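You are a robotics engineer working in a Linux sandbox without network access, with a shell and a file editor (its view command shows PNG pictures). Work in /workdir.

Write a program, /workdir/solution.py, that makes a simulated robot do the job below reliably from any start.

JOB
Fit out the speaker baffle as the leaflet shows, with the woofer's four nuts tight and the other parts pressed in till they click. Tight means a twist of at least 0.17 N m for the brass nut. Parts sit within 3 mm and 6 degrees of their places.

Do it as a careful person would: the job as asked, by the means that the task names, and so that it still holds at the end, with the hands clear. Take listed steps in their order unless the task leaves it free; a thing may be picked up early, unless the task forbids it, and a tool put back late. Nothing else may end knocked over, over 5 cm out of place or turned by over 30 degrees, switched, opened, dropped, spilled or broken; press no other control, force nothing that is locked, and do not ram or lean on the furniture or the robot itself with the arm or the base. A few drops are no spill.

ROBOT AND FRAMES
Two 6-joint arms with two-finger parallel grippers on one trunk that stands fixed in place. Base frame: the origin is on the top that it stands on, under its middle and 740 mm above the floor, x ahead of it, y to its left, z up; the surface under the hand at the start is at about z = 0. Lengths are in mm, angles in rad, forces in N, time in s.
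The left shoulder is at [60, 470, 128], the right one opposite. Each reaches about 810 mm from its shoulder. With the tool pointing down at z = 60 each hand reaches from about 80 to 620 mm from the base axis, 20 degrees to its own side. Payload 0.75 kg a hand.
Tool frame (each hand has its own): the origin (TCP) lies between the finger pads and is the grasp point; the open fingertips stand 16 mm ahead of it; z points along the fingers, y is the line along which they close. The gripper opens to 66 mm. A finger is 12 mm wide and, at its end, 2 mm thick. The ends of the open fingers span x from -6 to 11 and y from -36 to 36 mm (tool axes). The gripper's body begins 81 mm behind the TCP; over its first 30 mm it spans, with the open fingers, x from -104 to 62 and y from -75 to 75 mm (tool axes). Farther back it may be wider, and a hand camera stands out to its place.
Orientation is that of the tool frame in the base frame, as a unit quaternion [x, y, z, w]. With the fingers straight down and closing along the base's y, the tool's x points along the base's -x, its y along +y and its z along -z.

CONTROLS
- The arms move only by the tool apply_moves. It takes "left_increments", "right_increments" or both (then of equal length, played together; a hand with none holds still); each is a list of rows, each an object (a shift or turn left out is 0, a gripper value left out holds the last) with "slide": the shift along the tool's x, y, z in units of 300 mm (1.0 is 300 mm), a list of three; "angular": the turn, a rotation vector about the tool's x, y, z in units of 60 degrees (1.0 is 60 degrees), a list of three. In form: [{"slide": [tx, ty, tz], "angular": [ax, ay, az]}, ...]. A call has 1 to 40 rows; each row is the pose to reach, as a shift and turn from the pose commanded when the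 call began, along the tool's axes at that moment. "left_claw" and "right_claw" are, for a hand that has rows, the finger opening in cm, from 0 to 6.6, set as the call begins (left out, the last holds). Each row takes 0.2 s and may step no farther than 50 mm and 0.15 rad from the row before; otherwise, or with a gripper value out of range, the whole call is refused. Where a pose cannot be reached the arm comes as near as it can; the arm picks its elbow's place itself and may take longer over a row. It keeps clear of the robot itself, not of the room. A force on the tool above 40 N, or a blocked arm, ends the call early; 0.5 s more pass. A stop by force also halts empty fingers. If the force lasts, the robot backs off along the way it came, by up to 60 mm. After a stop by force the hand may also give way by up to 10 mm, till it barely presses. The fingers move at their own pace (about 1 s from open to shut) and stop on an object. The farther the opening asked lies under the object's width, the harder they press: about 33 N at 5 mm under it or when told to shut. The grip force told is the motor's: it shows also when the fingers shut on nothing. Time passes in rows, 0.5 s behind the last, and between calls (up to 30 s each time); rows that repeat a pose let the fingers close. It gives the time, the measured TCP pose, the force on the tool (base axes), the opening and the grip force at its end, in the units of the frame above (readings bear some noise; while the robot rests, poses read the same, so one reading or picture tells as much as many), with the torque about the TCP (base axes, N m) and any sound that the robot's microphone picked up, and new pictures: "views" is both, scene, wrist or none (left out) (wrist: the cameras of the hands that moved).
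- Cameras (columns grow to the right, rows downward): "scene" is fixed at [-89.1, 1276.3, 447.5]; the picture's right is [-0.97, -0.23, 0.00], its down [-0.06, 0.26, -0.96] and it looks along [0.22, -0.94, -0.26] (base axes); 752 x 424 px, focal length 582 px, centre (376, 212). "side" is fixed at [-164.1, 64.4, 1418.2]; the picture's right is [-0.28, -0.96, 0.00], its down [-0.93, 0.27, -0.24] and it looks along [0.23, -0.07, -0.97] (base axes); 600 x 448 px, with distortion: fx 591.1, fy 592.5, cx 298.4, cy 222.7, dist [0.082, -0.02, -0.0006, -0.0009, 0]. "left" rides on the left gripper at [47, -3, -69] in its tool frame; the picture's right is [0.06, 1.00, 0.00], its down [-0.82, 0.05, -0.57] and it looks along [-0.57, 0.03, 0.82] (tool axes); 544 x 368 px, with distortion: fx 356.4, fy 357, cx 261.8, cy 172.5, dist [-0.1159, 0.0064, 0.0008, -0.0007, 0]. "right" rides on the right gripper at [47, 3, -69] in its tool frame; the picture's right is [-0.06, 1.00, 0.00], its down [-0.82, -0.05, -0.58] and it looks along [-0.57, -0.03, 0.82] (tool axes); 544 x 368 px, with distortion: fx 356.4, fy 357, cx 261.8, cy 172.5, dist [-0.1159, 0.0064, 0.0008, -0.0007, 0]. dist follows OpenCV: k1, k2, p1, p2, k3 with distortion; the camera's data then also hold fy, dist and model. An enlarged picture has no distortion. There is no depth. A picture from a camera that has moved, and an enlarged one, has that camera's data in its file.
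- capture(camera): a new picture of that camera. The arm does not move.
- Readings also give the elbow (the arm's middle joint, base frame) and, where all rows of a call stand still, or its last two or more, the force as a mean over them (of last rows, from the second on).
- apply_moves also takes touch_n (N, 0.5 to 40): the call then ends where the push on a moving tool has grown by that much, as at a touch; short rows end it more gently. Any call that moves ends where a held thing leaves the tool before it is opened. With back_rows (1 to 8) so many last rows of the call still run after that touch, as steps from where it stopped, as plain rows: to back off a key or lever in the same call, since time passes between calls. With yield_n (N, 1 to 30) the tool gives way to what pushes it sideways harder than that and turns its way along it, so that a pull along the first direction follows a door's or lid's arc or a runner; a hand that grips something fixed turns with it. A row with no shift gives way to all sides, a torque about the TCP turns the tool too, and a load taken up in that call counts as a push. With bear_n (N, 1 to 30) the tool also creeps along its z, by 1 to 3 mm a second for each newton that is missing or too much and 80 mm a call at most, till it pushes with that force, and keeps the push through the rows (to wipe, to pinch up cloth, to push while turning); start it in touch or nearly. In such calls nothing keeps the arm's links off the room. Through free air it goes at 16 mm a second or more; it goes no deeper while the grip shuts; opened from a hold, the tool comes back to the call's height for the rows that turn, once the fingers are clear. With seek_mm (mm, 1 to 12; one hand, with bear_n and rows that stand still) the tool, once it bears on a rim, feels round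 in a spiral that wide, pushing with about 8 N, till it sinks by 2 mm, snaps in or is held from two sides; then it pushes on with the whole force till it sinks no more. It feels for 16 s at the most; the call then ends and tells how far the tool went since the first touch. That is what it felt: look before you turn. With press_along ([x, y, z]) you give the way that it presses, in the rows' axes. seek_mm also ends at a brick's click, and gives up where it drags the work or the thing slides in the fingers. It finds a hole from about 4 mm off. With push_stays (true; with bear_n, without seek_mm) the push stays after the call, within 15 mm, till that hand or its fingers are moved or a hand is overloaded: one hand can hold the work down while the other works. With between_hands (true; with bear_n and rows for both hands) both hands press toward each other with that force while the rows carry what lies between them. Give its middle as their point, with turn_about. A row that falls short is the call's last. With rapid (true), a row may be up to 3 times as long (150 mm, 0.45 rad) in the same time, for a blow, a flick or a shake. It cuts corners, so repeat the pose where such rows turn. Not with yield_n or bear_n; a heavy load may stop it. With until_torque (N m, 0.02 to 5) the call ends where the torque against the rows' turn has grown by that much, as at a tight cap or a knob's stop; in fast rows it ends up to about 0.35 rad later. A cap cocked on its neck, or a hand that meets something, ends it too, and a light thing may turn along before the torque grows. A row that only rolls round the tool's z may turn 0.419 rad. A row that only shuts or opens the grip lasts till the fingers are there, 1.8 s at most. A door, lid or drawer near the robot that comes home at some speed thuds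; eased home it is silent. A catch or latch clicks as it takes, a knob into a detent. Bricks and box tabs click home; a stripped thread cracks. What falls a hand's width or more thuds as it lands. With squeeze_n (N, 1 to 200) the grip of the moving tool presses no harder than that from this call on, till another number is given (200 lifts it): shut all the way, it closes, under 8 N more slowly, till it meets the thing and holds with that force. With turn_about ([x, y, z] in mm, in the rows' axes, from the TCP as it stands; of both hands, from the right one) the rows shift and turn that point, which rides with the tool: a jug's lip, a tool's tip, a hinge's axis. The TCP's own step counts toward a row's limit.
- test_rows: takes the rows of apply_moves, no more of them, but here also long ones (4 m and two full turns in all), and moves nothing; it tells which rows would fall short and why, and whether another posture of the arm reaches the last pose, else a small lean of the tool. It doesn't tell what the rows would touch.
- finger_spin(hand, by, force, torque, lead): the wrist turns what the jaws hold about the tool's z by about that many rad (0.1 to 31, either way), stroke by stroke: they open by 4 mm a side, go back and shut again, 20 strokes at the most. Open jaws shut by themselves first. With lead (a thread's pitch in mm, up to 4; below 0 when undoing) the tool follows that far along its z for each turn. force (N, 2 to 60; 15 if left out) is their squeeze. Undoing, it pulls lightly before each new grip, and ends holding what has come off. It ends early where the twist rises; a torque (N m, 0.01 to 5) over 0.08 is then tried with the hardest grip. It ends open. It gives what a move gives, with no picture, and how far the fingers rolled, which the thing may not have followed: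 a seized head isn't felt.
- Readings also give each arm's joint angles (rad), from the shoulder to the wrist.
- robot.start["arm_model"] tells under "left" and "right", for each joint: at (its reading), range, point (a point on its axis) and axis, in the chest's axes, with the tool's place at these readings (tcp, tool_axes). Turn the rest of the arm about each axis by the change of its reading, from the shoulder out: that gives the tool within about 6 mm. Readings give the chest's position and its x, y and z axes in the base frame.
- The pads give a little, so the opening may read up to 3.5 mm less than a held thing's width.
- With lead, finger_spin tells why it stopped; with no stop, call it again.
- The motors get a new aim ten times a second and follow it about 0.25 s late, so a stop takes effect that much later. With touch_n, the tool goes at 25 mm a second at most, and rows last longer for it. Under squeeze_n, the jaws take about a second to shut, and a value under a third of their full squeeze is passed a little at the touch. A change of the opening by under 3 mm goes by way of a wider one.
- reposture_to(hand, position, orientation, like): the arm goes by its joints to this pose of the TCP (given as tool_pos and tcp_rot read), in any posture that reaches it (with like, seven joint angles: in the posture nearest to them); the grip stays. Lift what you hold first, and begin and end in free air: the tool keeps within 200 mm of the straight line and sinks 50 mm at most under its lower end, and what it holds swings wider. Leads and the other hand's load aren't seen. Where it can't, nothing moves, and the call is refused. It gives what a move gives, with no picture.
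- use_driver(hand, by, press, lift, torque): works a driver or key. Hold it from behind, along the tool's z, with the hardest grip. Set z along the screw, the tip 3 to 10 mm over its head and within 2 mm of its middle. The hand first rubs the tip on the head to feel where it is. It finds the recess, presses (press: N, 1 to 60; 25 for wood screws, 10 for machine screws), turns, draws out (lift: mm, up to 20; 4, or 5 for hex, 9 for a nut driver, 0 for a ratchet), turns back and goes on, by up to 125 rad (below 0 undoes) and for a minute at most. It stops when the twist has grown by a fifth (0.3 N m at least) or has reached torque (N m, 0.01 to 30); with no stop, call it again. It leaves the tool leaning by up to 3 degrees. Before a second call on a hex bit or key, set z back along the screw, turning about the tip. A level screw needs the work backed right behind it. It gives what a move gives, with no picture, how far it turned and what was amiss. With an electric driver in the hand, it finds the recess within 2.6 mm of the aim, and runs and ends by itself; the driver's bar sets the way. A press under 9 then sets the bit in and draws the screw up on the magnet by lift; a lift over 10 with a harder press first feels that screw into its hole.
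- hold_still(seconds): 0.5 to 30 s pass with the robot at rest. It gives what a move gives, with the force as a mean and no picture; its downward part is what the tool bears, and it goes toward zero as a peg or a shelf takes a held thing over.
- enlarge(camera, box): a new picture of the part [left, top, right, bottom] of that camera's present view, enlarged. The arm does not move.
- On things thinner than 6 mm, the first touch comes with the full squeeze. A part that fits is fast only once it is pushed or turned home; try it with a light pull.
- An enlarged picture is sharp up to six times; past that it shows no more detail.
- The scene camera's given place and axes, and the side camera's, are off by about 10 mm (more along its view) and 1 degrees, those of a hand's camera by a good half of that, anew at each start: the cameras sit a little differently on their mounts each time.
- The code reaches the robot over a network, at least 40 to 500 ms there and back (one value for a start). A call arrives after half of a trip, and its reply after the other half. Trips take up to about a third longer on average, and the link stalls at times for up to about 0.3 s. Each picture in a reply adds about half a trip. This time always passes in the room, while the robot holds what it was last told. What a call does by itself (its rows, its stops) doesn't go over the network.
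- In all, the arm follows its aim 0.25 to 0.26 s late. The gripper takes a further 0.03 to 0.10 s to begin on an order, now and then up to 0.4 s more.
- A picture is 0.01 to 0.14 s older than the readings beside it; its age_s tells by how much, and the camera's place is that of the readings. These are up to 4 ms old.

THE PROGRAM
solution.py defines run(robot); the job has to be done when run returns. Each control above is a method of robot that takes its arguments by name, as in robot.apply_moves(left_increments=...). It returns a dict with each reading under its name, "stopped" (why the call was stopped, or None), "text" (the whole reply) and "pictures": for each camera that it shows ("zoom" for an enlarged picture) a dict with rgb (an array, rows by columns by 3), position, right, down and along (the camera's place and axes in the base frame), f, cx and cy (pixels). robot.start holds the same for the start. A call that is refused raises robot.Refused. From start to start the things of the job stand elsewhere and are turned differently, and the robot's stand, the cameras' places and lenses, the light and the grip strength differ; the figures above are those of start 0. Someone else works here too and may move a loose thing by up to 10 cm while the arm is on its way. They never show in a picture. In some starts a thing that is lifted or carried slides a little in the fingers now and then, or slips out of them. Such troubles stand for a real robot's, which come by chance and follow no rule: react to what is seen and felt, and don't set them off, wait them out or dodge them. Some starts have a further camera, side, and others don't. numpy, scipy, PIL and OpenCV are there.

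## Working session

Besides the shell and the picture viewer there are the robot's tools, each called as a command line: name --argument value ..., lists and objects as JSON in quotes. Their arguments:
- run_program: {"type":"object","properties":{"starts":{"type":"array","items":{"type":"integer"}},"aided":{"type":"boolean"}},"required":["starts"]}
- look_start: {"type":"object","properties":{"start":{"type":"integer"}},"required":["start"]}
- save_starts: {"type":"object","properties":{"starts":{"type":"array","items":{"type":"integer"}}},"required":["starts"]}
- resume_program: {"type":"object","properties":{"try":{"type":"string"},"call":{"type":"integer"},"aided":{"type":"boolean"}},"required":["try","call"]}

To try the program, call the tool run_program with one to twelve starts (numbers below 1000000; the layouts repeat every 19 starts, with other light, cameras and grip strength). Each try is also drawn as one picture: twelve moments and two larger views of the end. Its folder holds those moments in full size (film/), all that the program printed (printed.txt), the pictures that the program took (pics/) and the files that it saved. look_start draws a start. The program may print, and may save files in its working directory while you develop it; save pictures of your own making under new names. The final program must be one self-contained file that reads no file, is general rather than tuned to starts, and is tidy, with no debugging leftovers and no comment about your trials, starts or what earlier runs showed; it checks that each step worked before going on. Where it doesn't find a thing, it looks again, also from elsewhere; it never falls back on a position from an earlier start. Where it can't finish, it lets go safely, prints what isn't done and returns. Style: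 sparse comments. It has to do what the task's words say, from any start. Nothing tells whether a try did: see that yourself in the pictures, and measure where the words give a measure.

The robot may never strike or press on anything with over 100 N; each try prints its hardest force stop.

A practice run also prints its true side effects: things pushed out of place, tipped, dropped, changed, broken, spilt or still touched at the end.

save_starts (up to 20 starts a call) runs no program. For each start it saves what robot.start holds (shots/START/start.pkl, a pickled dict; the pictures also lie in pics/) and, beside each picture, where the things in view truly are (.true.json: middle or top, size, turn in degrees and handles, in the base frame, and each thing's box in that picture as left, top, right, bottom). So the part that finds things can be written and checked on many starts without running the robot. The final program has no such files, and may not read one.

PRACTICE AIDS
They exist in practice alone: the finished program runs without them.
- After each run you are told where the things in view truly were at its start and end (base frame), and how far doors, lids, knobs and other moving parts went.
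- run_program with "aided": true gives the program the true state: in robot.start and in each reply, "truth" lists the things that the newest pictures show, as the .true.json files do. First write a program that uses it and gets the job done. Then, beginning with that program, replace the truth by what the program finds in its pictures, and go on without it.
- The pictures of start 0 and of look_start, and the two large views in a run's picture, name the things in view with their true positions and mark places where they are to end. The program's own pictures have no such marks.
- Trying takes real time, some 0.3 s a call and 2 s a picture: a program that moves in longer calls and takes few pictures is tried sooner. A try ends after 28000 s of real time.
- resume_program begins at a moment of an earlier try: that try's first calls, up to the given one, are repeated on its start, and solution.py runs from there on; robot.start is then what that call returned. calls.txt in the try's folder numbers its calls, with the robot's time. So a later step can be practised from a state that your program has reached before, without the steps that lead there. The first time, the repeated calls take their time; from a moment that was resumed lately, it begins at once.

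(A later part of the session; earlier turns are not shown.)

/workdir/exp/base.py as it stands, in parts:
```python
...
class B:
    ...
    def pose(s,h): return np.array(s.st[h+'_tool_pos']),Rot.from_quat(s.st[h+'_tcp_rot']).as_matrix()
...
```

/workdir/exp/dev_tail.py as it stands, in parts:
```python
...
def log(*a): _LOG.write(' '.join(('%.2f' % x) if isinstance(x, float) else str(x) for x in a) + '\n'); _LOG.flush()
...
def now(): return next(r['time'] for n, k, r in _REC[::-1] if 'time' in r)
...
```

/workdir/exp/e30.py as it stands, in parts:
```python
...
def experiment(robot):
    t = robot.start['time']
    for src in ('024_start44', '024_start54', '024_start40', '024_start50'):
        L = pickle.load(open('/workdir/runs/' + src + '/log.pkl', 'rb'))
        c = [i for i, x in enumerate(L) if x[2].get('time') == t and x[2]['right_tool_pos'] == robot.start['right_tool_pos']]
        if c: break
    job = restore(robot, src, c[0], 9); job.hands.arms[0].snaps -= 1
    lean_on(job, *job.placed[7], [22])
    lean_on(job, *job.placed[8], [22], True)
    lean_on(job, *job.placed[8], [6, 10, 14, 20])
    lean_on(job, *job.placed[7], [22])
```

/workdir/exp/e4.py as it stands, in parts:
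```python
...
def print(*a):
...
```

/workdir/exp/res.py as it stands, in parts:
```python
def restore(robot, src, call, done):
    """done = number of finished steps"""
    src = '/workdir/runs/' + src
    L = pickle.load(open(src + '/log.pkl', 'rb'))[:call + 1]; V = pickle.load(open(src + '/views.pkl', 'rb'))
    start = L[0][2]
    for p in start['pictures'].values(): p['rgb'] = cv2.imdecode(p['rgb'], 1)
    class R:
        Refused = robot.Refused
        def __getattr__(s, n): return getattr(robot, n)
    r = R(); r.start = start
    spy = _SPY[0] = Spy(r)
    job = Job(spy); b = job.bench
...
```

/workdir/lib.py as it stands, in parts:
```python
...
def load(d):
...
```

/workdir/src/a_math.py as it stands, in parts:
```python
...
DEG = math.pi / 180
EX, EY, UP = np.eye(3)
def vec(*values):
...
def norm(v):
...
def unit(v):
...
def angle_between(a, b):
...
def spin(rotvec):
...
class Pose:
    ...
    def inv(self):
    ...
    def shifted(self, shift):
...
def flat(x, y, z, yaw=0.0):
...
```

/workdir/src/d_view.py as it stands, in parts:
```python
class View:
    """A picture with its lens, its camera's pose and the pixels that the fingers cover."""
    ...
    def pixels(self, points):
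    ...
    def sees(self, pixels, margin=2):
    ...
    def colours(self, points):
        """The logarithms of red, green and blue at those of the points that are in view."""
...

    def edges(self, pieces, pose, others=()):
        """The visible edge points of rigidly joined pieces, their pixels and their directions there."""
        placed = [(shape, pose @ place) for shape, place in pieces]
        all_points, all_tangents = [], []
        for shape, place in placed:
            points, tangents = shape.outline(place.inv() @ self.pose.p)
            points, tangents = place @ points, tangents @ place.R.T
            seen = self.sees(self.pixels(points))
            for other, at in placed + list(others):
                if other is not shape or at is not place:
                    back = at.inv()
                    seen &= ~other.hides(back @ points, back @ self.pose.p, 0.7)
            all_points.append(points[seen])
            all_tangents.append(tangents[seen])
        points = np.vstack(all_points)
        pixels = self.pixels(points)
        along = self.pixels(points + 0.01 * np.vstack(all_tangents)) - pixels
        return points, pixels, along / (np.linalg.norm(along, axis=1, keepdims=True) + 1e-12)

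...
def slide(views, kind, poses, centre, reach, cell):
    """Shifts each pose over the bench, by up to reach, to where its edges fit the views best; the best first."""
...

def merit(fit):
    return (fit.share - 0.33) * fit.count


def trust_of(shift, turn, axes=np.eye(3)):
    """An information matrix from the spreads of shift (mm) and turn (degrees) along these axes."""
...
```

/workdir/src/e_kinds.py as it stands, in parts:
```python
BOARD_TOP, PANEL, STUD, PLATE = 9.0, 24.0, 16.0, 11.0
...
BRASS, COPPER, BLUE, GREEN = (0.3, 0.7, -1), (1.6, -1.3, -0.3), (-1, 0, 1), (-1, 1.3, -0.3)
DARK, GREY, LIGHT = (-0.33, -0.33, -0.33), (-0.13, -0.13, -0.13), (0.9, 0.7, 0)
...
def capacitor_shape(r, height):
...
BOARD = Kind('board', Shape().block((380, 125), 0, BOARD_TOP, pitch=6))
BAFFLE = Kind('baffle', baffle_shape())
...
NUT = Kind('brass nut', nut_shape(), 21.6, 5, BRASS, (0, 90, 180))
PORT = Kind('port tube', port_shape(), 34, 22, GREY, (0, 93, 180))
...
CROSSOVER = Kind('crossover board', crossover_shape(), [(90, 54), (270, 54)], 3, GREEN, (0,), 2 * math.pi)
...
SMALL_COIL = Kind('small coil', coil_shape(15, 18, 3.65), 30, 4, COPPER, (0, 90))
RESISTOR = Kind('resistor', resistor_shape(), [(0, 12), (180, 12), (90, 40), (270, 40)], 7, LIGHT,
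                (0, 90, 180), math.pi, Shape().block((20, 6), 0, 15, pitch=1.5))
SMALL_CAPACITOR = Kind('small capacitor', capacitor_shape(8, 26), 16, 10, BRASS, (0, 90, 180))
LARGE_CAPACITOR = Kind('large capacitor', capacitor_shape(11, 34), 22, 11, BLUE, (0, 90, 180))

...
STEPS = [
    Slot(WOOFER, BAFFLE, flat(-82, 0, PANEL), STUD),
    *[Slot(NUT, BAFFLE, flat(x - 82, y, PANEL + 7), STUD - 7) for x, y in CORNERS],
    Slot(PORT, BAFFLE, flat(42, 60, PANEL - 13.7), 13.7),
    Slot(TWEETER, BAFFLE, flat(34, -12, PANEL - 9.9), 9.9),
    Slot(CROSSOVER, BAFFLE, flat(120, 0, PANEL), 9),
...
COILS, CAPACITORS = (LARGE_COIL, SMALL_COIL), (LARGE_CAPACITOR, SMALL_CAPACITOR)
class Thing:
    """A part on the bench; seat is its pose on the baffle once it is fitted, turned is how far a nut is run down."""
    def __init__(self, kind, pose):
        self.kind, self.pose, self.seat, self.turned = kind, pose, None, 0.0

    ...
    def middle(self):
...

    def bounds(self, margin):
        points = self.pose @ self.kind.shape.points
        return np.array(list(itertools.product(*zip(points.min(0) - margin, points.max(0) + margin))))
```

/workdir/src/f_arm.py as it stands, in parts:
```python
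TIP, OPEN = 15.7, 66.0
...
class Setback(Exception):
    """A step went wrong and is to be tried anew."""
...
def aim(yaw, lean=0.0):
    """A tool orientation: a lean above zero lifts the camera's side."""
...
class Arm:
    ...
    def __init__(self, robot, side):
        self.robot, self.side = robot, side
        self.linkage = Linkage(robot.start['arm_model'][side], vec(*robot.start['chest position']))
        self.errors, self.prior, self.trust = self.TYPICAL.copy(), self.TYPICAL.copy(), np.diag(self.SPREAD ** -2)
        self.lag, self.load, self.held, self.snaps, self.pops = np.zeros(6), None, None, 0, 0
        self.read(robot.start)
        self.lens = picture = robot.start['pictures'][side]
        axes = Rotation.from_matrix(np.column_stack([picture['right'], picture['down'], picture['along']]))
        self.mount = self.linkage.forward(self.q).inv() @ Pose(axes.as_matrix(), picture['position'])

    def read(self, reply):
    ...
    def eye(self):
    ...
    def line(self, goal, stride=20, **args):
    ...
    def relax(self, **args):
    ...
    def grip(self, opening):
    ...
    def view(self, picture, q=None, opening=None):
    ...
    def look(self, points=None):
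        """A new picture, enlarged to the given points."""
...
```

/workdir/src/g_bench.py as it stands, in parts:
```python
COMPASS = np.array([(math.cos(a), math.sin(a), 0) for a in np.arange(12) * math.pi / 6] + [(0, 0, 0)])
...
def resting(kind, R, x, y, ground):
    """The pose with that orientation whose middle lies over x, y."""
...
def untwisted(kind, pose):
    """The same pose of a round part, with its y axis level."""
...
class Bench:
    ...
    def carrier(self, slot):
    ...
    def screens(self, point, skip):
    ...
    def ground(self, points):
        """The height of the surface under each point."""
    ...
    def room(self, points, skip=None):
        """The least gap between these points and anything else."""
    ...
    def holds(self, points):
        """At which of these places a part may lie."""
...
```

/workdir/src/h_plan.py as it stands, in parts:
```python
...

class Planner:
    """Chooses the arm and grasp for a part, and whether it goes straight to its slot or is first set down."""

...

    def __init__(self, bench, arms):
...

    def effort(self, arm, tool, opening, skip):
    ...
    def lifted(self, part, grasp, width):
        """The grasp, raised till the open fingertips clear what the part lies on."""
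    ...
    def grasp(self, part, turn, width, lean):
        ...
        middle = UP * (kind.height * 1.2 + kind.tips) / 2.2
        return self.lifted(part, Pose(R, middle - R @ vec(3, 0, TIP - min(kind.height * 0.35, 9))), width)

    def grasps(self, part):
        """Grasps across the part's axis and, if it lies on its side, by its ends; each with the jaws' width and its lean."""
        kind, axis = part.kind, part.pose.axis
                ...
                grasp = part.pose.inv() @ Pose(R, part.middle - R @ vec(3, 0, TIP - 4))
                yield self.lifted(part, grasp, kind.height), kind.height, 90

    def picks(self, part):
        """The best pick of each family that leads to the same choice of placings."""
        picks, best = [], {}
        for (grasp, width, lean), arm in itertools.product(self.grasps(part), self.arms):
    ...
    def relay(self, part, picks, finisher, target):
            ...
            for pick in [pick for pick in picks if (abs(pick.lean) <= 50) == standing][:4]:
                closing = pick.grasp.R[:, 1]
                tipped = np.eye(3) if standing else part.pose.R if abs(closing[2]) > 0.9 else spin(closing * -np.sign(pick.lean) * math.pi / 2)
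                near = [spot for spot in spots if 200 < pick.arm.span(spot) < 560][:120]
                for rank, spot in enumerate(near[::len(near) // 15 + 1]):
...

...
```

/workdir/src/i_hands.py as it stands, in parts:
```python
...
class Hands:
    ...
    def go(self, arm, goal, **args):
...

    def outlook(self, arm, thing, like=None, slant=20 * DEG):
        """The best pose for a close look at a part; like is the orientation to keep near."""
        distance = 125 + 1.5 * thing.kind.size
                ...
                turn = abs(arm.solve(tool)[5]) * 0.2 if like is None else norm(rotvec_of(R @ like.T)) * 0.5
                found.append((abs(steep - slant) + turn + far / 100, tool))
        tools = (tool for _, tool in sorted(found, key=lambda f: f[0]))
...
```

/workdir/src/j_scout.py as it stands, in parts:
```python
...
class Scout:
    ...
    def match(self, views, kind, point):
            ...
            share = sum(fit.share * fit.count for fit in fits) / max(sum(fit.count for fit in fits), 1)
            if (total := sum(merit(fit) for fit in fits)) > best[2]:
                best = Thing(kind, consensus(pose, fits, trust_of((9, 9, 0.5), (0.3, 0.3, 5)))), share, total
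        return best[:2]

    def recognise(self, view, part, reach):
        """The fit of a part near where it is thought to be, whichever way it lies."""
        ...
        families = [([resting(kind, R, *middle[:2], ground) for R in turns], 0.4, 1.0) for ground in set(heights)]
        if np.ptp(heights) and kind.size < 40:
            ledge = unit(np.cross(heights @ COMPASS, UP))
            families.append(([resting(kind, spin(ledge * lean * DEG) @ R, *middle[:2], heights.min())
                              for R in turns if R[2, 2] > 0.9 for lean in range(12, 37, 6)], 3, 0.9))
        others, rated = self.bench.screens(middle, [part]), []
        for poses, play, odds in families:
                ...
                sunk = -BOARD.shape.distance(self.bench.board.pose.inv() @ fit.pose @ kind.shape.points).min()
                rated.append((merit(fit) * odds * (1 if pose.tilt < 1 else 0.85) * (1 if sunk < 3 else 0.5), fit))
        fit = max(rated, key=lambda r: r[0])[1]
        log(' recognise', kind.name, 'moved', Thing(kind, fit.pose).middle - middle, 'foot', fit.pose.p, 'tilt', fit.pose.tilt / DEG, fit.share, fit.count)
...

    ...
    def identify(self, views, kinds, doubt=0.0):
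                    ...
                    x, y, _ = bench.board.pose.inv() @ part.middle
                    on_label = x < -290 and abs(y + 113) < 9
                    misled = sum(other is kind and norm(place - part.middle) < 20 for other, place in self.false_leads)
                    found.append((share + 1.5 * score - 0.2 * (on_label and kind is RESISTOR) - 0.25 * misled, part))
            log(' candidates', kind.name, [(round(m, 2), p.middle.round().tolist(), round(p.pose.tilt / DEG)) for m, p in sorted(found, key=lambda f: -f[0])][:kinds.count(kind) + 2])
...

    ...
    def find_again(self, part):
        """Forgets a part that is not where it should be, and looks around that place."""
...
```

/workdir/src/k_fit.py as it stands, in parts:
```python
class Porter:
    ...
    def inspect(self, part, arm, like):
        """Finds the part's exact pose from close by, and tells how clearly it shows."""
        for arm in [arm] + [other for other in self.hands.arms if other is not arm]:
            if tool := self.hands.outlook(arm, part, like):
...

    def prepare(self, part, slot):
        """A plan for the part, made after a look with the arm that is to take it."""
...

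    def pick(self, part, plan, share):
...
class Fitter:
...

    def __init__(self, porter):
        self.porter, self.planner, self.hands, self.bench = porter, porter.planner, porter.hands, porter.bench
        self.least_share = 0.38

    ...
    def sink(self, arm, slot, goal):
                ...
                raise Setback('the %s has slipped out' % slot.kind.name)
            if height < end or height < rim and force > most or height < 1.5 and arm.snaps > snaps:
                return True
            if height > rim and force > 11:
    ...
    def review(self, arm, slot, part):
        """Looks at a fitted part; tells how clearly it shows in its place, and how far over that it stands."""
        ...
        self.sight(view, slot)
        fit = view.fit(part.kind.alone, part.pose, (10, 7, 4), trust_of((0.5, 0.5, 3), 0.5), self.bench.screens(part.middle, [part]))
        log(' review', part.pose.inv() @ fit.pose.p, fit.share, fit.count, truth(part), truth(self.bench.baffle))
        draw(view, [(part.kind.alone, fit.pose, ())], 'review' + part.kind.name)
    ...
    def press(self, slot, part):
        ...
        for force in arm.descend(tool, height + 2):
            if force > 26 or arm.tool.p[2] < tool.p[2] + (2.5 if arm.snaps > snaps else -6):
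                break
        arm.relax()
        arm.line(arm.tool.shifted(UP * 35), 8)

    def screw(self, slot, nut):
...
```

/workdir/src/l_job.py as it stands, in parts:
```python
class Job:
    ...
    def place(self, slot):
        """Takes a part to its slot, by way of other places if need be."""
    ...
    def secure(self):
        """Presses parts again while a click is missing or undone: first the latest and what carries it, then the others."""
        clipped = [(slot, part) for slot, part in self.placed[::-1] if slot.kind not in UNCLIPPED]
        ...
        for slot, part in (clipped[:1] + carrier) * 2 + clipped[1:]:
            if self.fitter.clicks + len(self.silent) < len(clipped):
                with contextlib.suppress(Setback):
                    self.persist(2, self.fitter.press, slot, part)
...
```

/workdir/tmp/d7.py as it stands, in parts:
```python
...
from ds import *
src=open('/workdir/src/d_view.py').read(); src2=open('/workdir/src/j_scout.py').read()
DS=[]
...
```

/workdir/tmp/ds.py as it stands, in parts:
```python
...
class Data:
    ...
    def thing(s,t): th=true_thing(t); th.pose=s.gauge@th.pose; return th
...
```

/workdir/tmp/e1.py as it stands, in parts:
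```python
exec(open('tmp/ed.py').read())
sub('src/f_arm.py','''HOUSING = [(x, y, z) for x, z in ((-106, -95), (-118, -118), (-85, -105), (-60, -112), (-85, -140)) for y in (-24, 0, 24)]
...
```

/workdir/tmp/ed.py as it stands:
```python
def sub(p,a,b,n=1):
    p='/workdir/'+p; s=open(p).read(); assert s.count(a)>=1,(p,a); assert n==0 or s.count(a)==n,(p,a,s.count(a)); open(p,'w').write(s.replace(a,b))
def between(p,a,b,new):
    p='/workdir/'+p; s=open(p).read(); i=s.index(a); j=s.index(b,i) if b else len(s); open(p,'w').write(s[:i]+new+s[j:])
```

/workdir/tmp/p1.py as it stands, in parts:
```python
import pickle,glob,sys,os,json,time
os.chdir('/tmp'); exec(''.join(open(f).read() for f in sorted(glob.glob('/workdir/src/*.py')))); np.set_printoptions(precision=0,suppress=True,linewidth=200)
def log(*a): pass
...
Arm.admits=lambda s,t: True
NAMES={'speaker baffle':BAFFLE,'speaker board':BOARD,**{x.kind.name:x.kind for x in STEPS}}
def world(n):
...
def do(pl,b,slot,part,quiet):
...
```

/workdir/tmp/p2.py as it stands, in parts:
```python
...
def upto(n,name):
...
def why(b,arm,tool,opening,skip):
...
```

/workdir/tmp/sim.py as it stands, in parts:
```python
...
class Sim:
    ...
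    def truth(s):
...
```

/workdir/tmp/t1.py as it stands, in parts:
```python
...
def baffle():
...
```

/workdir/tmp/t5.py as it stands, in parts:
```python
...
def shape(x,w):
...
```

```bash
cd /workdir; grep -a -h "surveyed" runs/02[0-4]_start*/out.txt runs/01[2-9]_start*/out.txt| cut -c1-150 | sort | uniq -c | sort -rn | awk '{$1="";$2="";$3=""; print}' | sort | uniq -c; grep -a -v crept runs/024_start50/out.txt | grep -a -B1 -A3 "candidates port\|recognise port" | cut -c1-200 | head -40
cat > tmp/col.py <<'E'
import pickle,glob,sys,os
os.chdir('/tmp'); exec(''.join(open(f).read() for f in sorted(glob.glob('/workdir/src/*.py')))); np.set_printoptions(precision=2,suppress=True,linewidth=200)
NAMES={'speaker baffle':BAFFLE,'speaker board':BOARD,**{x.kind.name:x.kind for x in STEPS}}
res={}
for d in sorted(glob.glob('/workdir/runs/024_start*')+glob.glob('/workdir/runs/012_start*')):
    if not os.path.exists(d+'/views.pkl'): continue
    L=pickle.load(open(d+'/log.pkl','rb')); V=pickle.load(open(d+'/views.pkl','rb')); S=next((v for v in V if 'survey' in v),None)
    if not S: continue
    tb=next(t for n,k,r in L for t in r.get('truth') or [] if t['name']=='speaker baffle'); off=(S['baffle'][1]-tb['centre'])*(1,1,0)
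    seen={}
    for v in V:
        if 'i' not in v: continue
        if not L[v['i']][2].get('pictures') or v['i']<S['survey'] or v['load']: continue
        seen[v['i']]=v
    for i,v in seen.items():
        r=L[i][2]; p=dict(list(r['pictures'].values())[0]); p['rgb']=cv2.imdecode(p['rgb'],1); view=View(p,Pose(v['R'],v['p']))
        if not glob.glob(d+'/o_%03d_see*'%(i+1)): continue
        name=glob.glob(d+'/o_%03d_see*'%(i+1))[0].split('_see')[1][:-4].replace('_',' ')
        for t in r.get('truth') or []:
            if t['name']!=name: continue
            k=NAMES[name]; R=spin(UP*t['yaw']*DEG)@spin(EX*(t['tilt'] if t['tilt']>60 else 0)*DEG); pose=Pose(R,np.array(t['centre'])+off-R[:,2]*k.height/2)
            pts=pose@(0.8*k.shape.points+0.1*k.height*UP)
            if view.sees(view.pixels(pts)).mean()<0.95 or norm(view.pose.p-pose.p)>300: continue
            c=view.colours(pts)
            res.setdefault(name,[]).append([np.percentile(c@np.array(k.tint),75),np.percentile(c@np.array(k.tint),50),np.median(np.log(view.rgb[::8,::8].reshape(-1,3)+8.)@np.array(k.tint)),np.percentile(np.ptp(c,axis=1),75),t['tilt']])
for k,v in res.items():
    v=np.array(v); print(k,len(v),'p75',np.percentile(v[:,0],[0,10,50,100]),'p50',np.percentile(v[:,1],[0,10,50,100]),'bg',np.percentile(v[:,2],[0,50,100]),'sat',np.percentile(v[:,3],[0,50,100]))
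E
python3 tmp/col.py
```

```text
      2    missing [] ('off', [('crossover board', 10), ('large coil', 11), ('small coil', 12), ('tweeter', 11), ('brass nut', 8), ('large capaci
      1    missing [] ('off', [('crossover board', 8), ('large coil', 12), ('small coil', 10), ('tweeter', 10), ('large capacitor', 8), ('resisto
      1    missing [] ('off', [('crossover board', 8), ('large coil', 8), ('small coil', 9), ('tweeter', 8), ('large capacitor', 9), ('resistor',
      1    missing [] ('off', [('crossover board', 8), ('large coil', 8), ('small coil', 9), ('tweeter', 9), ('large capacitor', 9), ('resistor',
      1    missing [] ('off', [('crossover board', 9), ('large coil', 12), ('small coil', 11), ('tweeter', 10), ('large capacitor', 10), ('resist
      1    missing [] ('off', [('large coil', 8), ('small coil', 8), ('tweeter', 8), ('large capacitor', 9), ('port tube', 9)])
      1    missing [] ('off', [('port tube', 716)])
      1    missing [] ('off', [('resistor', 215)])
      1    missing [] ('off', [('resistor', 9)])
      1    missing [] ('off', [('small coil', 9), ('large capacitor', 8), ('port tube', 9)])
      1    missing [] ('off', [('tweeter', 8), ('brass nut', 8), ('brass nut', 9)])
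      1    missing [] ('off', [('tweeter', 8)])
      7    missing [] ('off', [])
 candidates small capacitor [(np.float64(0.92), [204.0, -636.0, 12.0], 0), (np.float64(0.77), [169.0, 180.0, 17.0], 90), (np.float64(0.71), [163.0, 130.0, 15.0], 90)]
 candidates port tube [(np.float64(0.74), [138.0, 150.0, 12.0], 91), (np.float64(0.63), [315.0, -545.0, 40.0], 0), (np.float64(0.61), [188.0, 152.0, 21.0], 92)]
left [-0.   0.4  1. ] [-0.2 -0.3 -0.3 -0.2 -0.1  0.4  0.1  0.1] [ 9.3  2.7 -4.1] [ 0.8 -0.3 -0.3]
right [ 0.  -0.4  1.6] [ 0.2  0.5 -0.5 -1.   0.8 -1.6  0.1  0. ] [-1.3 -1.   2.5] [ 0.6 -0.4 -0.1]
surveyed 145.20 missing [] ('off', [('port tube', 716)])
--
DONE brass nut clicks 0 1093.60
 recognise port tube moved [ 21.5 -15.3  24.5] foot [176.5 133.8   8.4] tilt 31.76 0.13 181
  truth T[317, -543, 42] tilt 0 yaw -1 1104.90
 candidates port tube [(np.float64(0.68), [138.0, 186.0, 9.0], 90), (np.float64(0.56), [-47.0, 60.0, 16.0], 97)]
SETBACK the port tube is not where it was 1130.60 
 candidates crossover board [(np.float64(1.17), [290.0, -391.0, 22.0], 0), (np.float64(0.78), [181.0, -255.0, 14.0], 1), (np.float64(0.53), [176.0, -259.0, 39.0], 4)]
 candidates large coil [(np.float64(1.73), [289.0, -461.0, 20.0], 1), (np.float64(0.86), [161.0, 168.0, 20.0], 90)]
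--
 candidates small capacitor [(np.float64(0.98), [205.0, -636.0, 12.0], 0), (np.float64(0.79), [167.0, 197.0, 12.0], 90), (np.float64(0.76), [167.0, 123.0, 12.0], 90)]
 candidates port tube [(np.float64(0.72), [138.0, 171.0, 11.0], 92), (np.float64(0.68), [316.0, -544.0, 39.0], 1), (np.float64(0.67), [315.0, -544.0, 42.0], 0)]
 recognise port tube moved [19.3 16.9  8.3] foot [157.4 220.9  20.9] tilt 93.15 0.20 289
  truth T[317, -543, 42] tilt 0 yaw -1 1281.20
 candidates port tube [(np.float64(0.82), [185.0, -31.0, 29.0], 92), (np.float64(0.66), [189.0, 147.0, 20.0], 94), (np.float64(0.6), [189.0, 190.0, 20.0], 94)]
SETBACK the port tube is not where it was 1305.40 
 candidates crossover board [(np.float64(1.13), [290.0, -391.0, 23.0], 1)]
 candidates large coil [(np.float64(1.9), [290.0, -462.0, 21.0], 1), (np.float64(0.95), [366.0, -470.0, 23.0], 2)]
--
 candidates small capacitor [(np.float64(0.97), [205.0, -637.0, 12.0], 0), (np.float64(0.77), [165.0, 191.0, 11.0], 91), (np.float64(0.65), [165.0, 133.0, 14.0], 90)]
 candidates port tube [(np.float64(0.7), [315.0, -544.0, 42.0], 0), (np.float64(0.57), [136.0, -352.0, 12.0], 93), (np.float64(0.57), [137.0, 58.0, 16.0], 95)]
 recognise port tube moved [-0.2  0.1 -1.1] foot [ 314.3 -544.4    8.2] tilt 0.24 0.63 337
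  truth T[317, -543, 42] tilt 0 yaw -1 1429.80
port tube right final 1.47 lean 0.00 to [42.  60.  10.3] tilt 0.00 t 1429.80
 before grasp [ 0.4 -0.2  0.  -0.1  0.1  0. ] 0.58 313 T[317, -543, 42] tilt 0 yaw -1
woofer 42 p75 [-4.4  -4.27 -4.08 -3.75] p50 [-4.78 -4.63 -4.4  -4.09] bg [-5.08 -4.78 -4.38] sat [0.05 0.14 0.25]
brass nut 109 p75 [0.39 0.93 1.21 1.51] p50 [0.13 0.74 1.16 1.38] bg [-0.11  0.03  0.27] sat [0.39 1.41 1.8 ]
port tube 36 p75 [-1.85 -1.76 -1.63 -1.09] p50 [-1.92 -1.83 -1.76 -1.39] bg [-1.98 -1.83 -1.65] sat [0.06 0.16 0.36]
tweeter 19 p75 [-1.66 -1.63 -1.47 -1.28] p50 [-1.93 -1.91 -1.8  -1.48] bg [-1.9  -1.8  -1.67] sat [0.09 0.18 0.3 ]
large coil 18 p75 [0.99 1.02 1.1  1.29] p50 [0.94 0.97 1.04 1.2 ] bg [-0.17 -0.1   0.16] sat [1.1  1.27 1.53]
small coil 20 p75 [0.74 0.8  1.03 1.27] p50 [0.67 0.74 0.99 1.24] bg [-0.33  0.07  0.18] sat [0.86 1.15 1.48]
resistor 43 p75 [8.   8.24 8.63 8.92] p50 [7.38 7.76 7.95 8.73] bg [6.94 7.74 8.24] sat [0.12 0.21 0.3 ]
small capacitor 21 p75 [0.6  0.73 0.96 2.  ] p50 [0.11 0.19 0.47 1.72] bg [-0.05  0.09  0.13] sat [0.73 1.13 2.22]
large capacitor 17 p75 [0.26 0.38 0.66 1.05] p50 [0.06 0.09 0.25 0.93] bg [-0.18 -0.09  0.09] sat [0.26 0.66 1.05]
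crossover board 18 p75 [0.37 0.56 0.64 0.85] p50 [0.26 0.33 0.37 0.56] bg [0.   0.03 0.12] sat [0.31 0.51 0.69]
```

```bash
cd /workdir; cat > tmp/tilt.py <<'E'
import pickle,glob,sys,os
os.chdir('/tmp'); exec(''.join(open(f).read() for f in sorted(glob.glob('/workdir/src/*.py')))); np.set_printoptions(precision=1,suppress=True,linewidth=200)
for d in sorted(glob.glob('/workdir/runs/024_start*')+glob.glob('/workdir/runs/012_start*')):
    if not os.path.exists(d+'/views.pkl'): continue
    L=pickle.load(open(d+'/log.pkl','rb')); V=pickle.load(open(d+'/views.pkl','rb')); S=next((v for v in V if 'survey' in v),None)
    if not S: continue
    tb=next(t for n,k,r in L for t in r.get('truth') or [] if t['name']=='speaker baffle'); off=(S['baffle'][1]-tb['centre'])*(1,1,0)
    for f in sorted(glob.glob(d+'/o_*_review*cap*')+glob.glob(d+'/o_*_reviewresis*')):
        i=int(f.split('o_')[1].split('_')[0])-1; name=f.split('_review')[1][:-4].replace('_',' '); v=[v for v in V if v.get('i')==i][-1]
        r=L[i][2]; p=dict(list(r['pictures'].values())[0]); p['rgb']=cv2.imdecode(p['rgb'],1); view=View(p,Pose(v['R'],v['p']))
        T={t['name']:t for t in r['truth']}; c=T['crossover board']; slot=next(s for s in STEPS if s.kind.name==name)
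        pose=flat(*(c['centre']+off)[:2],34,c['yaw']*DEG)
        pose=slide([view],CROSSOVER,[pose],pose.p+UP*11,12,1)[0]
        cf=view.fit(CROSSOVER.alone,pose,(10,6,4,3),trust_of((3,3,1.5),(.1,.1,1)))
        at=cf.pose@slot.place; out=[]
        for tr in (trust_of((0.5,0.5,1.5),6),trust_of((0.4,0.4,0.7),8)):
            fit=view.fit(slot.kind.alone,at,(14,9,6,4),tr,[(CROSSOVER.shape,cf.pose)])
            out.append('tilt %.1f dz %.1f sh %.2f'%(angle_between(fit.pose.axis,at.axis)/DEG,fit.pose.p[2]-at.p[2],fit.share))
        print(d[-11:],name[:7],'true',T[name]['tilt'],T[name]['centre'][2],'| %.2f |'%cf.share,' | '.join(out))
E
python3 tmp/tilt.py
```

```text
012_start20 resisto true 0 52.0 | 0.73 | tilt 1.4 dz -0.3 sh 0.76 | tilt 1.2 dz -0.1 sh 0.76
012_start20 resisto true 0 52.0 | 0.70 | tilt 1.0 dz -0.3 sh 0.77 | tilt 0.9 dz -0.2 sh 0.77
012_start20 resisto true 0 52.0 | 0.70 | tilt 0.9 dz -0.4 sh 0.76 | tilt 0.8 dz -0.2 sh 0.76
012_start20 small c true 0 62.0 | 0.45 | tilt 0.5 dz 3.4 sh 0.74 | tilt 0.9 dz 1.7 sh 0.71
012_start20 small c true 0 62.0 | 0.55 | tilt 0.3 dz 3.5 sh 0.70 | tilt 1.0 dz 1.7 sh 0.65
012_start20 large c true 1 62.0 | 0.32 | tilt 5.0 dz -0.6 sh 0.69 | tilt 5.5 dz -0.4 sh 0.65
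012_start22 resisto true 0 52.0 | 0.67 | tilt 0.4 dz -0.5 sh 0.85 | tilt 0.4 dz -0.3 sh 0.85
012_start22 small c true 3 62.0 | 0.49 | tilt 2.5 dz 1.9 sh 0.77 | tilt 1.9 dz 1.0 sh 0.74
012_start22 small c true 3 62.0 | 0.44 | tilt 2.6 dz 3.2 sh 0.76 | tilt 3.1 dz 2.2 sh 0.73
012_start22 large c true 1 62.0 | 0.45 | tilt 0.5 dz 0.1 sh 0.76 | tilt 0.5 dz 0.1 sh 0.76
012_start24 resisto true 0 52.0 | 0.68 | tilt 1.3 dz -0.4 sh 0.80 | tilt 1.2 dz -0.2 sh 0.80
012_start24 small c true 2 58.0 | 0.43 | tilt 1.2 dz 0.2 sh 0.77 | tilt 1.2 dz 0.1 sh 0.77
012_start24 large c true 0 62.0 | 0.26 | tilt 5.8 dz -2.5 sh 0.41 | tilt 6.5 dz -0.6 sh 0.38
012_start29 resisto true 0 52.0 | 0.71 | tilt 1.2 dz 0.2 sh 0.77 | tilt 1.1 dz 0.1 sh 0.77
012_start29 resisto true 0 52.0 | 0.66 | tilt 1.7 dz -0.5 sh 0.77 | tilt 1.4 dz -0.2 sh 0.77
012_start29 resisto true 0 52.0 | 0.65 | tilt 1.4 dz -0.3 sh 0.78 | tilt 1.0 dz -0.1 sh 0.76
012_start29 small c true 1 62.0 | 0.49 | tilt 1.4 dz 3.3 sh 0.69 | tilt 2.1 dz 1.4 sh 0.67
012_start29 large c true 0 63.0 | 0.29 | tilt 4.8 dz -1.3 sh 0.68 | tilt 5.2 dz -0.9 sh 0.67
012_start31 resisto true 0 52.0 | 0.71 | tilt 0.8 dz -0.5 sh 0.82 | tilt 0.6 dz -0.3 sh 0.82
012_start31 small c true 1 59.0 | 0.47 | tilt 0.7 dz -0.0 sh 0.76 | tilt 0.7 dz -0.0 sh 0.76
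012_start31 large c true 3 62.0 | 0.33 | tilt 10.3 dz 0.0 sh 0.52 | tilt 10.0 dz -0.2 sh 0.51
012_start33 resisto true 0 54.0 | 0.71 | tilt 1.0 dz 0.4 sh 0.83 | tilt 1.0 dz 0.3 sh 0.83
012_start33 small c true 3 58.0 | 0.47 | tilt 3.1 dz 0.0 sh 0.76 | tilt 3.0 dz 0.1 sh 0.76
012_start33 large c true 0 62.0 | 0.36 | tilt 2.9 dz -1.6 sh 0.76 | tilt 0.8 dz -1.1 sh 0.82
012_start35 resisto true 0 52.0 | 0.69 | tilt 1.4 dz -0.6 sh 0.82 | tilt 1.1 dz -0.3 sh 0.80
012_start35 small c true 3 63.0 | 0.52 | tilt 3.4 dz 4.9 sh 0.69 | tilt 0.9 dz 2.2 sh 0.52
012_start35 large c true 0 63.0 | 0.35 | tilt 0.3 dz -0.1 sh 0.77 | tilt 0.6 dz -0.1 sh 0.77
024_start39 resisto true 0 52.0 | 0.74 | tilt 0.9 dz -0.3 sh 0.81 | tilt 0.7 dz -0.2 sh 0.81
024_start39 small c true 2 58.0 | 0.51 | tilt 2.5 dz -0.1 sh 0.79 | tilt 2.4 dz 0.0 sh 0.79
024_start39 large c true 0 62.0 | 0.34 | tilt 4.2 dz -1.9 sh 0.76 | tilt 4.8 dz -1.4 sh 0.72
024_start43 resisto true 0 54.0 | 0.70 | tilt 1.5 dz 0.6 sh 0.83 | tilt 1.5 dz 0.4 sh 0.83
024_start43 resisto true 0 54.0 | 0.64 | tilt 1.7 dz 0.3 sh 0.82 | tilt 1.7 dz 0.3 sh 0.82
024_start43 small c true 0 58.0 | 0.40 | tilt 0.6 dz -0.7 sh 0.76 | tilt 0.6 dz -0.4 sh 0.76
024_start43 large c true 0 62.0 | 0.29 | tilt 4.4 dz -0.8 sh 0.66 | tilt 5.0 dz -0.6 sh 0.64
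024_start44 resisto true 0 52.0 | 0.67 | tilt 0.9 dz -0.3 sh 0.68 | tilt 0.7 dz -0.2 sh 0.68
024_start44 small c true 0 58.0 | 0.44 | tilt 0.6 dz -0.8 sh 0.78 | tilt 0.6 dz -0.4 sh 0.78
024_start44 large c true 1 63.0 | 0.30 | tilt 4.7 dz -1.6 sh 0.71 | tilt 4.8 dz -1.1 sh 0.67
024_start45 resisto true 0 54.0 | 0.72 | tilt 0.8 dz 0.5 sh 0.81 | tilt 0.7 dz 0.4 sh 0.82
024_start45 resisto true 0 54.0 | 0.69 | tilt 0.7 dz 0.3 sh 0.82 | tilt 0.6 dz 0.3 sh 0.81
024_start45 small c true 0 59.0 | 0.44 | tilt 0.9 dz 0.5 sh 0.77 | tilt 0.7 dz 0.3 sh 0.75
024_start45 large c true 1 62.0 | 0.30 | tilt 7.7 dz -1.6 sh 0.69 | tilt 8.4 dz -1.0 sh 0.66
024_start48 resisto true 0 52.0 | 0.67 | tilt 1.6 dz -0.2 sh 0.80 | tilt 1.4 dz -0.1 sh 0.80
024_start48 small c true 1 58.0 | 0.49 | tilt 0.5 dz -0.2 sh 0.76 | tilt 0.5 dz -0.1 sh 0.76
024_start48 large c true 0 62.0 | 0.30 | tilt 5.8 dz -3.8 sh 0.43 | tilt 7.5 dz -0.4 sh 0.37
024_start50 small c true 11 59.0 | 0.43 | tilt 7.7 dz 0.7 sh 0.73 | tilt 7.7 dz 0.3 sh 0.73
024_start50 small c true 11 59.0 | 0.48 | tilt 7.8 dz 0.7 sh 0.80 | tilt 7.8 dz 0.3 sh 0.80
024_start50 small c true 1 58.0 | 0.46 | tilt 0.9 dz -0.4 sh 0.80 | tilt 0.9 dz -0.2 sh 0.80
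024_start50 resisto true 0 52.0 | 0.61 | tilt 1.6 dz -0.6 sh 0.79 | tilt 1.5 dz -0.4 sh 0.79
024_start50 large c true 0 62.0 | 0.37 | tilt 0.2 dz 1.4 sh 0.73 | tilt 0.3 dz 1.0 sh 0.73
024_start50 resisto true 0 52.0 | 0.69 | tilt 1.6 dz -0.3 sh 0.78 | tilt 1.3 dz -0.1 sh 0.78
024_start54 resisto true 0 52.0 | 0.63 | tilt 0.6 dz -0.2 sh 0.84 | tilt 0.4 dz -0.1 sh 0.84
024_start54 small c true 1 57.0 | 0.42 | tilt 1.2 dz -0.1 sh 0.72 | tilt 1.2 dz -0.0 sh 0.72
024_start54 small c true 1 57.0 | 0.50 | tilt 0.8 dz -0.0 sh 0.77 | tilt 0.8 dz 0.0 sh 0.77
024_start54 large c true 0 62.0 | 0.32 | tilt 5.0 dz -0.5 sh 0.60 | tilt 5.2 dz -0.4 sh 0.58
024_start55 small c true 9 59.0 | 0.47 | tilt 6.7 dz 0.6 sh 0.85 | tilt 6.9 dz 0.3 sh 0.80
024_start55 large c true 0 62.0 | 0.41 | tilt 0.8 dz 0.3 sh 0.81 | tilt 0.7 dz 0.2 sh 0.80
024_start55 resisto true 0 54.0 | 0.69 | tilt 1.0 dz -0.3 sh 0.81 | tilt 0.6 dz -0.1 sh 0.81
024_start55 resisto true 0 54.0 | 0.65 | tilt 1.5 dz 0.2 sh 0.83 | tilt 1.2 dz 0.2 sh 0.81
```

```bash
cd /workdir; cat > tmp/e2.py <<'E'
exec(open('tmp/ed.py').read())
# parts and grips
sub('src/e_kinds.py',"(270, 40)], 7, LIGHT,","(270, 40)], 8.5, LIGHT,")
sub('src/e_kinds.py',"capacitor_shape(8, 26), 16, 10,","capacitor_shape(8, 26), 16, 12,")
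sub('src/e_kinds.py',"capacitor_shape(11, 34), 22, 11,","capacitor_shape(11, 34), 22, 12,")
sub('src/e_kinds.py',"self.kind, self.pose, self.seat, self.turned = kind, pose, None, 0.0","self.kind, self.pose, self.seat, self.turned, self.askew = kind, pose, None, 0.0, False")
sub('src/e_kinds.py','''    def bounds(self, margin):''','''    def facing(self, eye):
        """How squarely an end of the part faces that point."""
        return abs(unit(eye - self.middle) @ self.pose.axis)

    def bounds(self, margin):''')
# colour check
sub('src/d_view.py','''    def edges(self, pieces, pose, others=()):''','''    def discoloured(self, kind, pose):
        """Whether a part of a bright colour fails to show that colour there."""
        colours = self.colours(pose @ (0.85 * kind.shape.points + UP * 0.075 * kind.height))
        return kind.tint in (BRASS, COPPER) and len(colours) > 0 and np.percentile(colours @ kind.tint, 80) < 0.45

    def edges(self, pieces, pose, others=()):''')
sub('src/d_view.py','''def merit(fit):
    return (fit.share - 0.33) * fit.count''','''def merit(fit, par=0.33):
    return (fit.share - par) * fit.count''')
sub('src/j_scout.py','''            if (total := sum(merit(fit) for fit in fits)) > best[2]:
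''','''            total = sum(merit(fit) for fit in fits)
            if total > best[2] and not all(view.discoloured(kind, fit.pose) for view, fit in zip(views, fits)):
''')
sub('src/j_scout.py','''                rated.append((merit(fit) * odds * (1 if pose.tilt < 1 else 0.85) * (1 if sunk < 3 else 0.5), fit))
''','''                rating = merit(fit, 0.5 if kind is RESISTOR else 0.33)
                rated.append((rating * odds * (1 if pose.tilt < 1 else 0.85) * (1 if sunk < 3 else 0.5), fit))
''')
sub('src/j_scout.py','''                    on_label = x < -290 and abs(y + 113) < 9
''','''                    on_label = x < -260 and abs(y + 113) < kind.size + 4 and (kind is RESISTOR or part.pose.tilt > 1)
''')
sub('src/j_scout.py',"0.2 * (on_label and kind is RESISTOR)","0.2 * on_label")
# looks
sub('src/i_hands.py','''        """The best pose for a close look at a part; like is the orientation to keep near."""''',
'''        """The best pose for a close look at a part, one that shows an end of it; like is the orientation to keep near."""''')
sub('src/i_hands.py',"def outlook(self, arm, thing, like=None, slant=20 * DEG):","def outlook(self, arm, thing, like=None):")
sub('src/i_hands.py',"found.append((abs(steep - slant) + turn + far / 100, tool))","found.append((abs(steep - 20 * DEG) + turn + far / 100 + 5 * max(0, 0.5 - thing.facing(tool @ arm.eye.p)), tool))")
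between('src/k_fit.py','''        for arm in [arm] + [other for other in self.hands.arms if other is not arm]:''','''    def prepare(''','''        least = {PORT: 0.42, NUT: 0.45, SMALL_CAPACITOR: 0.42, RESISTOR: 0.55}.get(part.kind, 0.5)
        for last in (False, True):
            outlooks = ((other, self.hands.outlook(other, part, like)) for other in sorted(self.hands.arms, key=lambda other: other is not arm))
            viewer, tool = next((outlook for outlook in outlooks if outlook[1]), (None, None))
            if not tool:
                break
            self.hands.go(viewer, tool, claw=OPEN)
            view = viewer.look(part.bounds(20))
            fit = self.scout.recognise(view, part, 20)
            log('  truth', truth(part), now())
            if fit.share < least or fit.count < 80 or view.discoloured(part.kind, fit.pose):
                break
            part.pose = untwisted(part.kind, fit.pose)
            if last or part.facing(view.pose.p) > 0.33:
                return fit.share
        self.scout.find_again(part)
        raise Setback('the %s is not where it was' % part.kind.name)

''')
# seating
sub('src/k_fit.py','''            if height < end or height < rim and force > most or height < 1.5 and arm.snaps > snaps:
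''','''            if height < end or height < rim and force > most or height < 1.5 and arm.snaps > snaps and force > self.FIRM:
''')
sub('src/k_fit.py','''
    def __init__(self, porter):
        self.porter, self.planner''','''    FIRM = 12

    def __init__(self, porter):
        self.porter, self.planner''')
sub('src/k_fit.py','''        fit = view.fit(part.kind.alone, part.pose, (10, 7, 4), trust_of((0.5, 0.5, 3), 0.5), self.bench.screens(part.middle, [part]))
''','''        trust = trust_of((0.5, 0.5, 1.5), 6) if part.kind in CAPACITORS else trust_of((0.5, 0.5, 3), 0.5)
        fit = view.fit(part.kind.alone, part.pose, (12, 9, 6, 4), trust, self.bench.screens(part.middle, [part]))
        part.askew = part.kind in CAPACITORS and fit.pose.tilt > 3.5 * DEG
''')
sub('src/k_fit.py',"log(' review', part.pose.inv() @ fit.pose.p, fit.share","log(' review', part.pose.inv() @ fit.pose.p, 'tilt', fit.pose.tilt / DEG, fit.share")
sub('src/k_fit.py','''            if force > 26 or arm.tool.p[2] < tool.p[2] + (2.5 if arm.snaps > snaps else -6):
                break
        arm.relax()
        arm.line(arm.tool.shifted(UP * 35), 8)
''','''            firm = arm.snaps > snaps and (part.kind in COILS or force > self.FIRM)
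            if force > 26 or arm.tool.p[2] < tool.p[2] + (2.5 if firm else -6):
                break
        arm.relax()
        arm.line(arm.tool.shifted(UP * 35), 8)
        if part.askew:
            arm.grip(30)
            self.review(arm, slot, part)
''')
sub('src/l_job.py','''            if self.fitter.clicks + len(self.silent) < len(clipped):
                with''','''            if part.askew or self.fitter.clicks + len(self.silent) < len(clipped):
                with''')
sub('src/l_job.py',"Presses parts again while a click is missing or undone: first","Presses parts again if they lean or while a click is missing: first")
E
python3 tmp/e2.py; cat > tmp/p3.py <<'E'
exec(open('/workdir/tmp/p2.py').read())
arms,b,pl,slot,part=upto(2,'resistor')
part.pose=resting(RESISTOR,spin(UP*-61*DEG)@spin(EX*math.pi),125,-249,0)
print([(p.arm.side,round(p.cost,1),p.width,p.lean) for p in pl.picks(part)])
for grasp,width,lean in pl.grasps(part): print(width,lean,[why(b,a,part.pose@grasp,width+14,part) for a in arms])
print(do(pl,b,slot,part,False))
E
python3 tmp/p3.py
```

```text
[('right', np.float64(5.1), 40, 180), ('right', np.float64(5.7), 40, 140), ('right', np.float64(6.0), 40, -140), ('right', np.float64(10.7), 40, 128)]
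12 0 ['axis', 'axis']
12 -12 ['axis', 'axis']
12 12 ['axis', 'axis']
12 0 ['axis', 'axis']
12 -12 ['axis', 'axis']
12 12 ['axis', 'axis']
40 0 ['axis', 'axis']
40 -12 ['axis', 'axis']
40 12 ['axis', 'axis']
40 -24 ['axis', 'axis']
40 24 ['axis', 'axis']
40 -40 ['axis', 'axis']
40 40 ['axis', 'axis']
40 -50 ['axis', 'axis']
40 50 ['axis', 'axis']
40 -65 ['axis', 'axis']
40 65 ['axis', 'axis']
40 -90 ['axis', 'axis']
40 90 ['axis', 'axis']
40 -128 ['reach', 'floor -12.6']
40 128 ['reach', 'ok']
40 -140 ['reach', 'ok']
40 140 ['reach', 'ok']
40 180 ['reach', 'ok']
40 0 ['axis', 'axis']
40 -12 ['axis', 'axis']
40 12 ['axis', 'axis']
40 -24 ['axis', 'axis']
40 24 ['axis', 'axis']
40 -40 ['axis', 'axis']
40 40 ['axis', 'axis']
40 -50 ['axis', 'axis']
40 50 ['axis', 'axis']
40 -65 ['axis', 'axis']
40 65 ['axis', 'axis']
40 -90 ['axis', 'axis']
40 90 ['axis', 'axis']
40 -128 ['reach', 'floor -12.6']
40 128 ['reach', 'back']
40 -140 ['reach', 'ok']
40 140 ['reach', 'ok']
40 180 ['reach', 'ok']
['FAIL']
```

```bash
cd /workdir; cat > tmp/e3.py <<'E'
exec(open('tmp/ed.py').read())
sub('src/h_plan.py','''class Planner:''','''def toppled(grasp, lean):
    """The orientation of a part laid on its side so that this grasp comes from above."""
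    return spin(grasp.R[:, 1] * -np.sign(lean) * math.pi / 2)


class Planner:''')
sub('src/h_plan.py','''        return self.lifted(part, Pose(R, middle - R @ vec(3, 0, TIP - min(kind.height * 0.35, 9))), width)
''','''        grasp = Pose(R, middle - R @ vec(3, 0, TIP - min(kind.height * 0.35, 9)))
        return self.lifted(part, self.lifted(Thing(kind, Pose(toppled(grasp, lean))), grasp, width), width)
''')
sub('src/h_plan.py','''                closing = pick.grasp.R[:, 1]
                tipped = np.eye(3) if standing else part.pose.R if abs(closing[2]) > 0.9 else spin(closing * -np.sign(pick.lean) * math.pi / 2)
''','''                tipped = np.eye(3) if standing else part.pose.R if abs(pick.grasp.R[2, 1]) > 0.9 else toppled(pick.grasp, pick.lean)
''')
sub('src/h_plan.py','''        """Grasps across the part's axis and, if it lies on its side, by its ends; each with the jaws' width and its lean."""''',
'''        """Grasps, each with the jaws' width and its lean: across the part's axis, by its ends if it lies on its side,
        and by the crossover board's large socket, which serves only to move that board."""''')
sub('src/h_plan.py','''                yield self.lifted(part, grasp, kind.height), kind.height, 90
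''','''                yield self.lifted(part, grasp, kind.height), kind.height, 90
        if kind is CROSSOVER:
            for R in (aim(-math.pi / 2), aim(math.pi / 2)):
                yield Pose(R, vec(0, -19, PLATE + 1.5) - R @ vec(4, 0, TIP)), 28.2, 30
''')
sub('src/j_scout.py','''        if np.ptp(heights) and kind.size < 40:
            ledge = unit(np.cross(heights @ COMPASS, UP))
            families.append(([resting(kind, spin(ledge * lean * DEG) @ R, *middle[:2], heights.min())
                              for R in turns if R[2, 2] > 0.9 for lean in range(12, 37, 6)], 3, 0.9))
''','''        if np.ptp(heights):
            ledge = unit(np.cross(heights @ COMPASS, UP))
            families.append(([resting(kind, spin(ledge * lean * DEG) @ R, *middle[:2], heights.min())
                              for R in turns if R[2, 2] > -0.5 for lean in range(12 if kind.size < 25 else 6, 37, 6)], 3, 0.9))
''')
E
python3 tmp/e3.py; python3 tmp/p3.py | tail -1
cat > tmp/mc.py <<'E'
import sys
A=sys.argv[1:]; sys.argv=sys.argv[:1]
exec(open('/workdir/tmp/p2.py').read())
rng=np.random.default_rng(int(A[0])); N=int(A[1]); stat={}
names=A[2].split(',') if len(A)>2 else ['brass nut','port tube','tweeter','crossover board','large coil','small coil','resistor','small capacitor','large capacitor','woofer']
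for it in range(N):
    n=int(rng.integers(19)); name=names[it%len(names)]; r=upto(n,name)
    if not r: continue
    arms,b,pl,slot,part=r; k=part.kind; tgt=b.carrier(slot).pose@slot.place.p; src=part.middle
    for _ in range(300):
        xy=src+(tgt-src)*rng.uniform(0.1,1)+rng.normal(size=3)*25
        R=spin(UP*rng.uniform(0,6.28))@spin(EX*rng.choice(k.rests)*DEG)
        pose=resting(k,R,xy[0],xy[1],b.ground(xy)); pts=pose@k.shape.points
        g=b.ground(pts[pts[:,2]<pts[:,2].min()+1])
        if np.ptp(g)==0 and b.room(pts+UP*0.6,part)>0.3 and b.holds(xy[None])[0]: break
    else: continue
    part.pose=untwisted(k,pose); m=part.middle; tl=part.pose.tilt/DEG; gap=b.room(pts[pts[:,2]>pts[:,2].min()+4]+UP*3,part)
    out=do(pl,b,slot,part,False); bad='FAIL' in out[-1]; s=stat.setdefault(name,[0,0]); s[0]+=1; s[1]+=bad
    if bad or len(out)>3: print(n,name,m,'rel',b.baffle.pose.inv()@m,'tilt %.0f yaw %.0f gap %.0f'%(tl,math.atan2(R[1,0],R[0,0])/DEG,gap),' -> '.join(out),flush=True)
print(stat)
E
(timeout 550 python3 tmp/mc.py 1 110 > tmp/mc1.txt 2>&1 &) ; timeout 550 python3 tmp/mc.py 2 110 > tmp/mc2.txt 2>&1; sleep 5; cat tmp/mc1.txt tmp/mc2.txt | cut -c1-330
```

```text
['r relay[ 192. -190.   15.]/90 c10.8 tilt140 w40 pinch-20 7.0s', 'r relay[ 120. -150.    0.]/0 c6.8 tilt40 w40 pinch-20 2.0s', 'r fit c1.7 tilt0 w12 pinch-20 0.5s']
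Traceback (most recent call last):
  File "/workdir/tmp/mc.py", line 7, in <module>
    n=int(rng.integers(19)); name=names[it%len(names)]; r=upto(n,name)
                                                          ~~~~^^^^^^^^
  File "<string>", line 5, in upto
  File "<string>", line 8, in world
TypeError: 'numpy.ndarray' object is not callable
Traceback (most recent call last):
  File "/workdir/tmp/mc.py", line 7, in <module>
    n=int(rng.integers(19)); name=names[it%len(names)]; r=upto(n,name)
                                                          ~~~~^^^^^^^^
  File "<string>", line 5, in upto
  File "<string>", line 8, in world
TypeError: 'numpy.ndarray' object is not callable
```

```bash
cd /workdir; sed -i 's/R=spin(UP\*rng/Q=spin(UP*rng/; s/resting(k,R,/resting(k,Q,/; s/R\[1,0\],R\[0,0\]/Q[1,0],Q[0,0]/' tmp/mc.py; export OMP_NUM_THREADS=1; (timeout 560 python3 tmp/mc.py 1 100 > tmp/mc1.txt 2>&1 &) ; timeout 560 python3 tmp/mc.py 2 100 > tmp/mc2.txt 2>&1; sleep 5; cat tmp/mc1.txt tmp/mc2.txt | cut -c1-330
```

```text
(no output)
```

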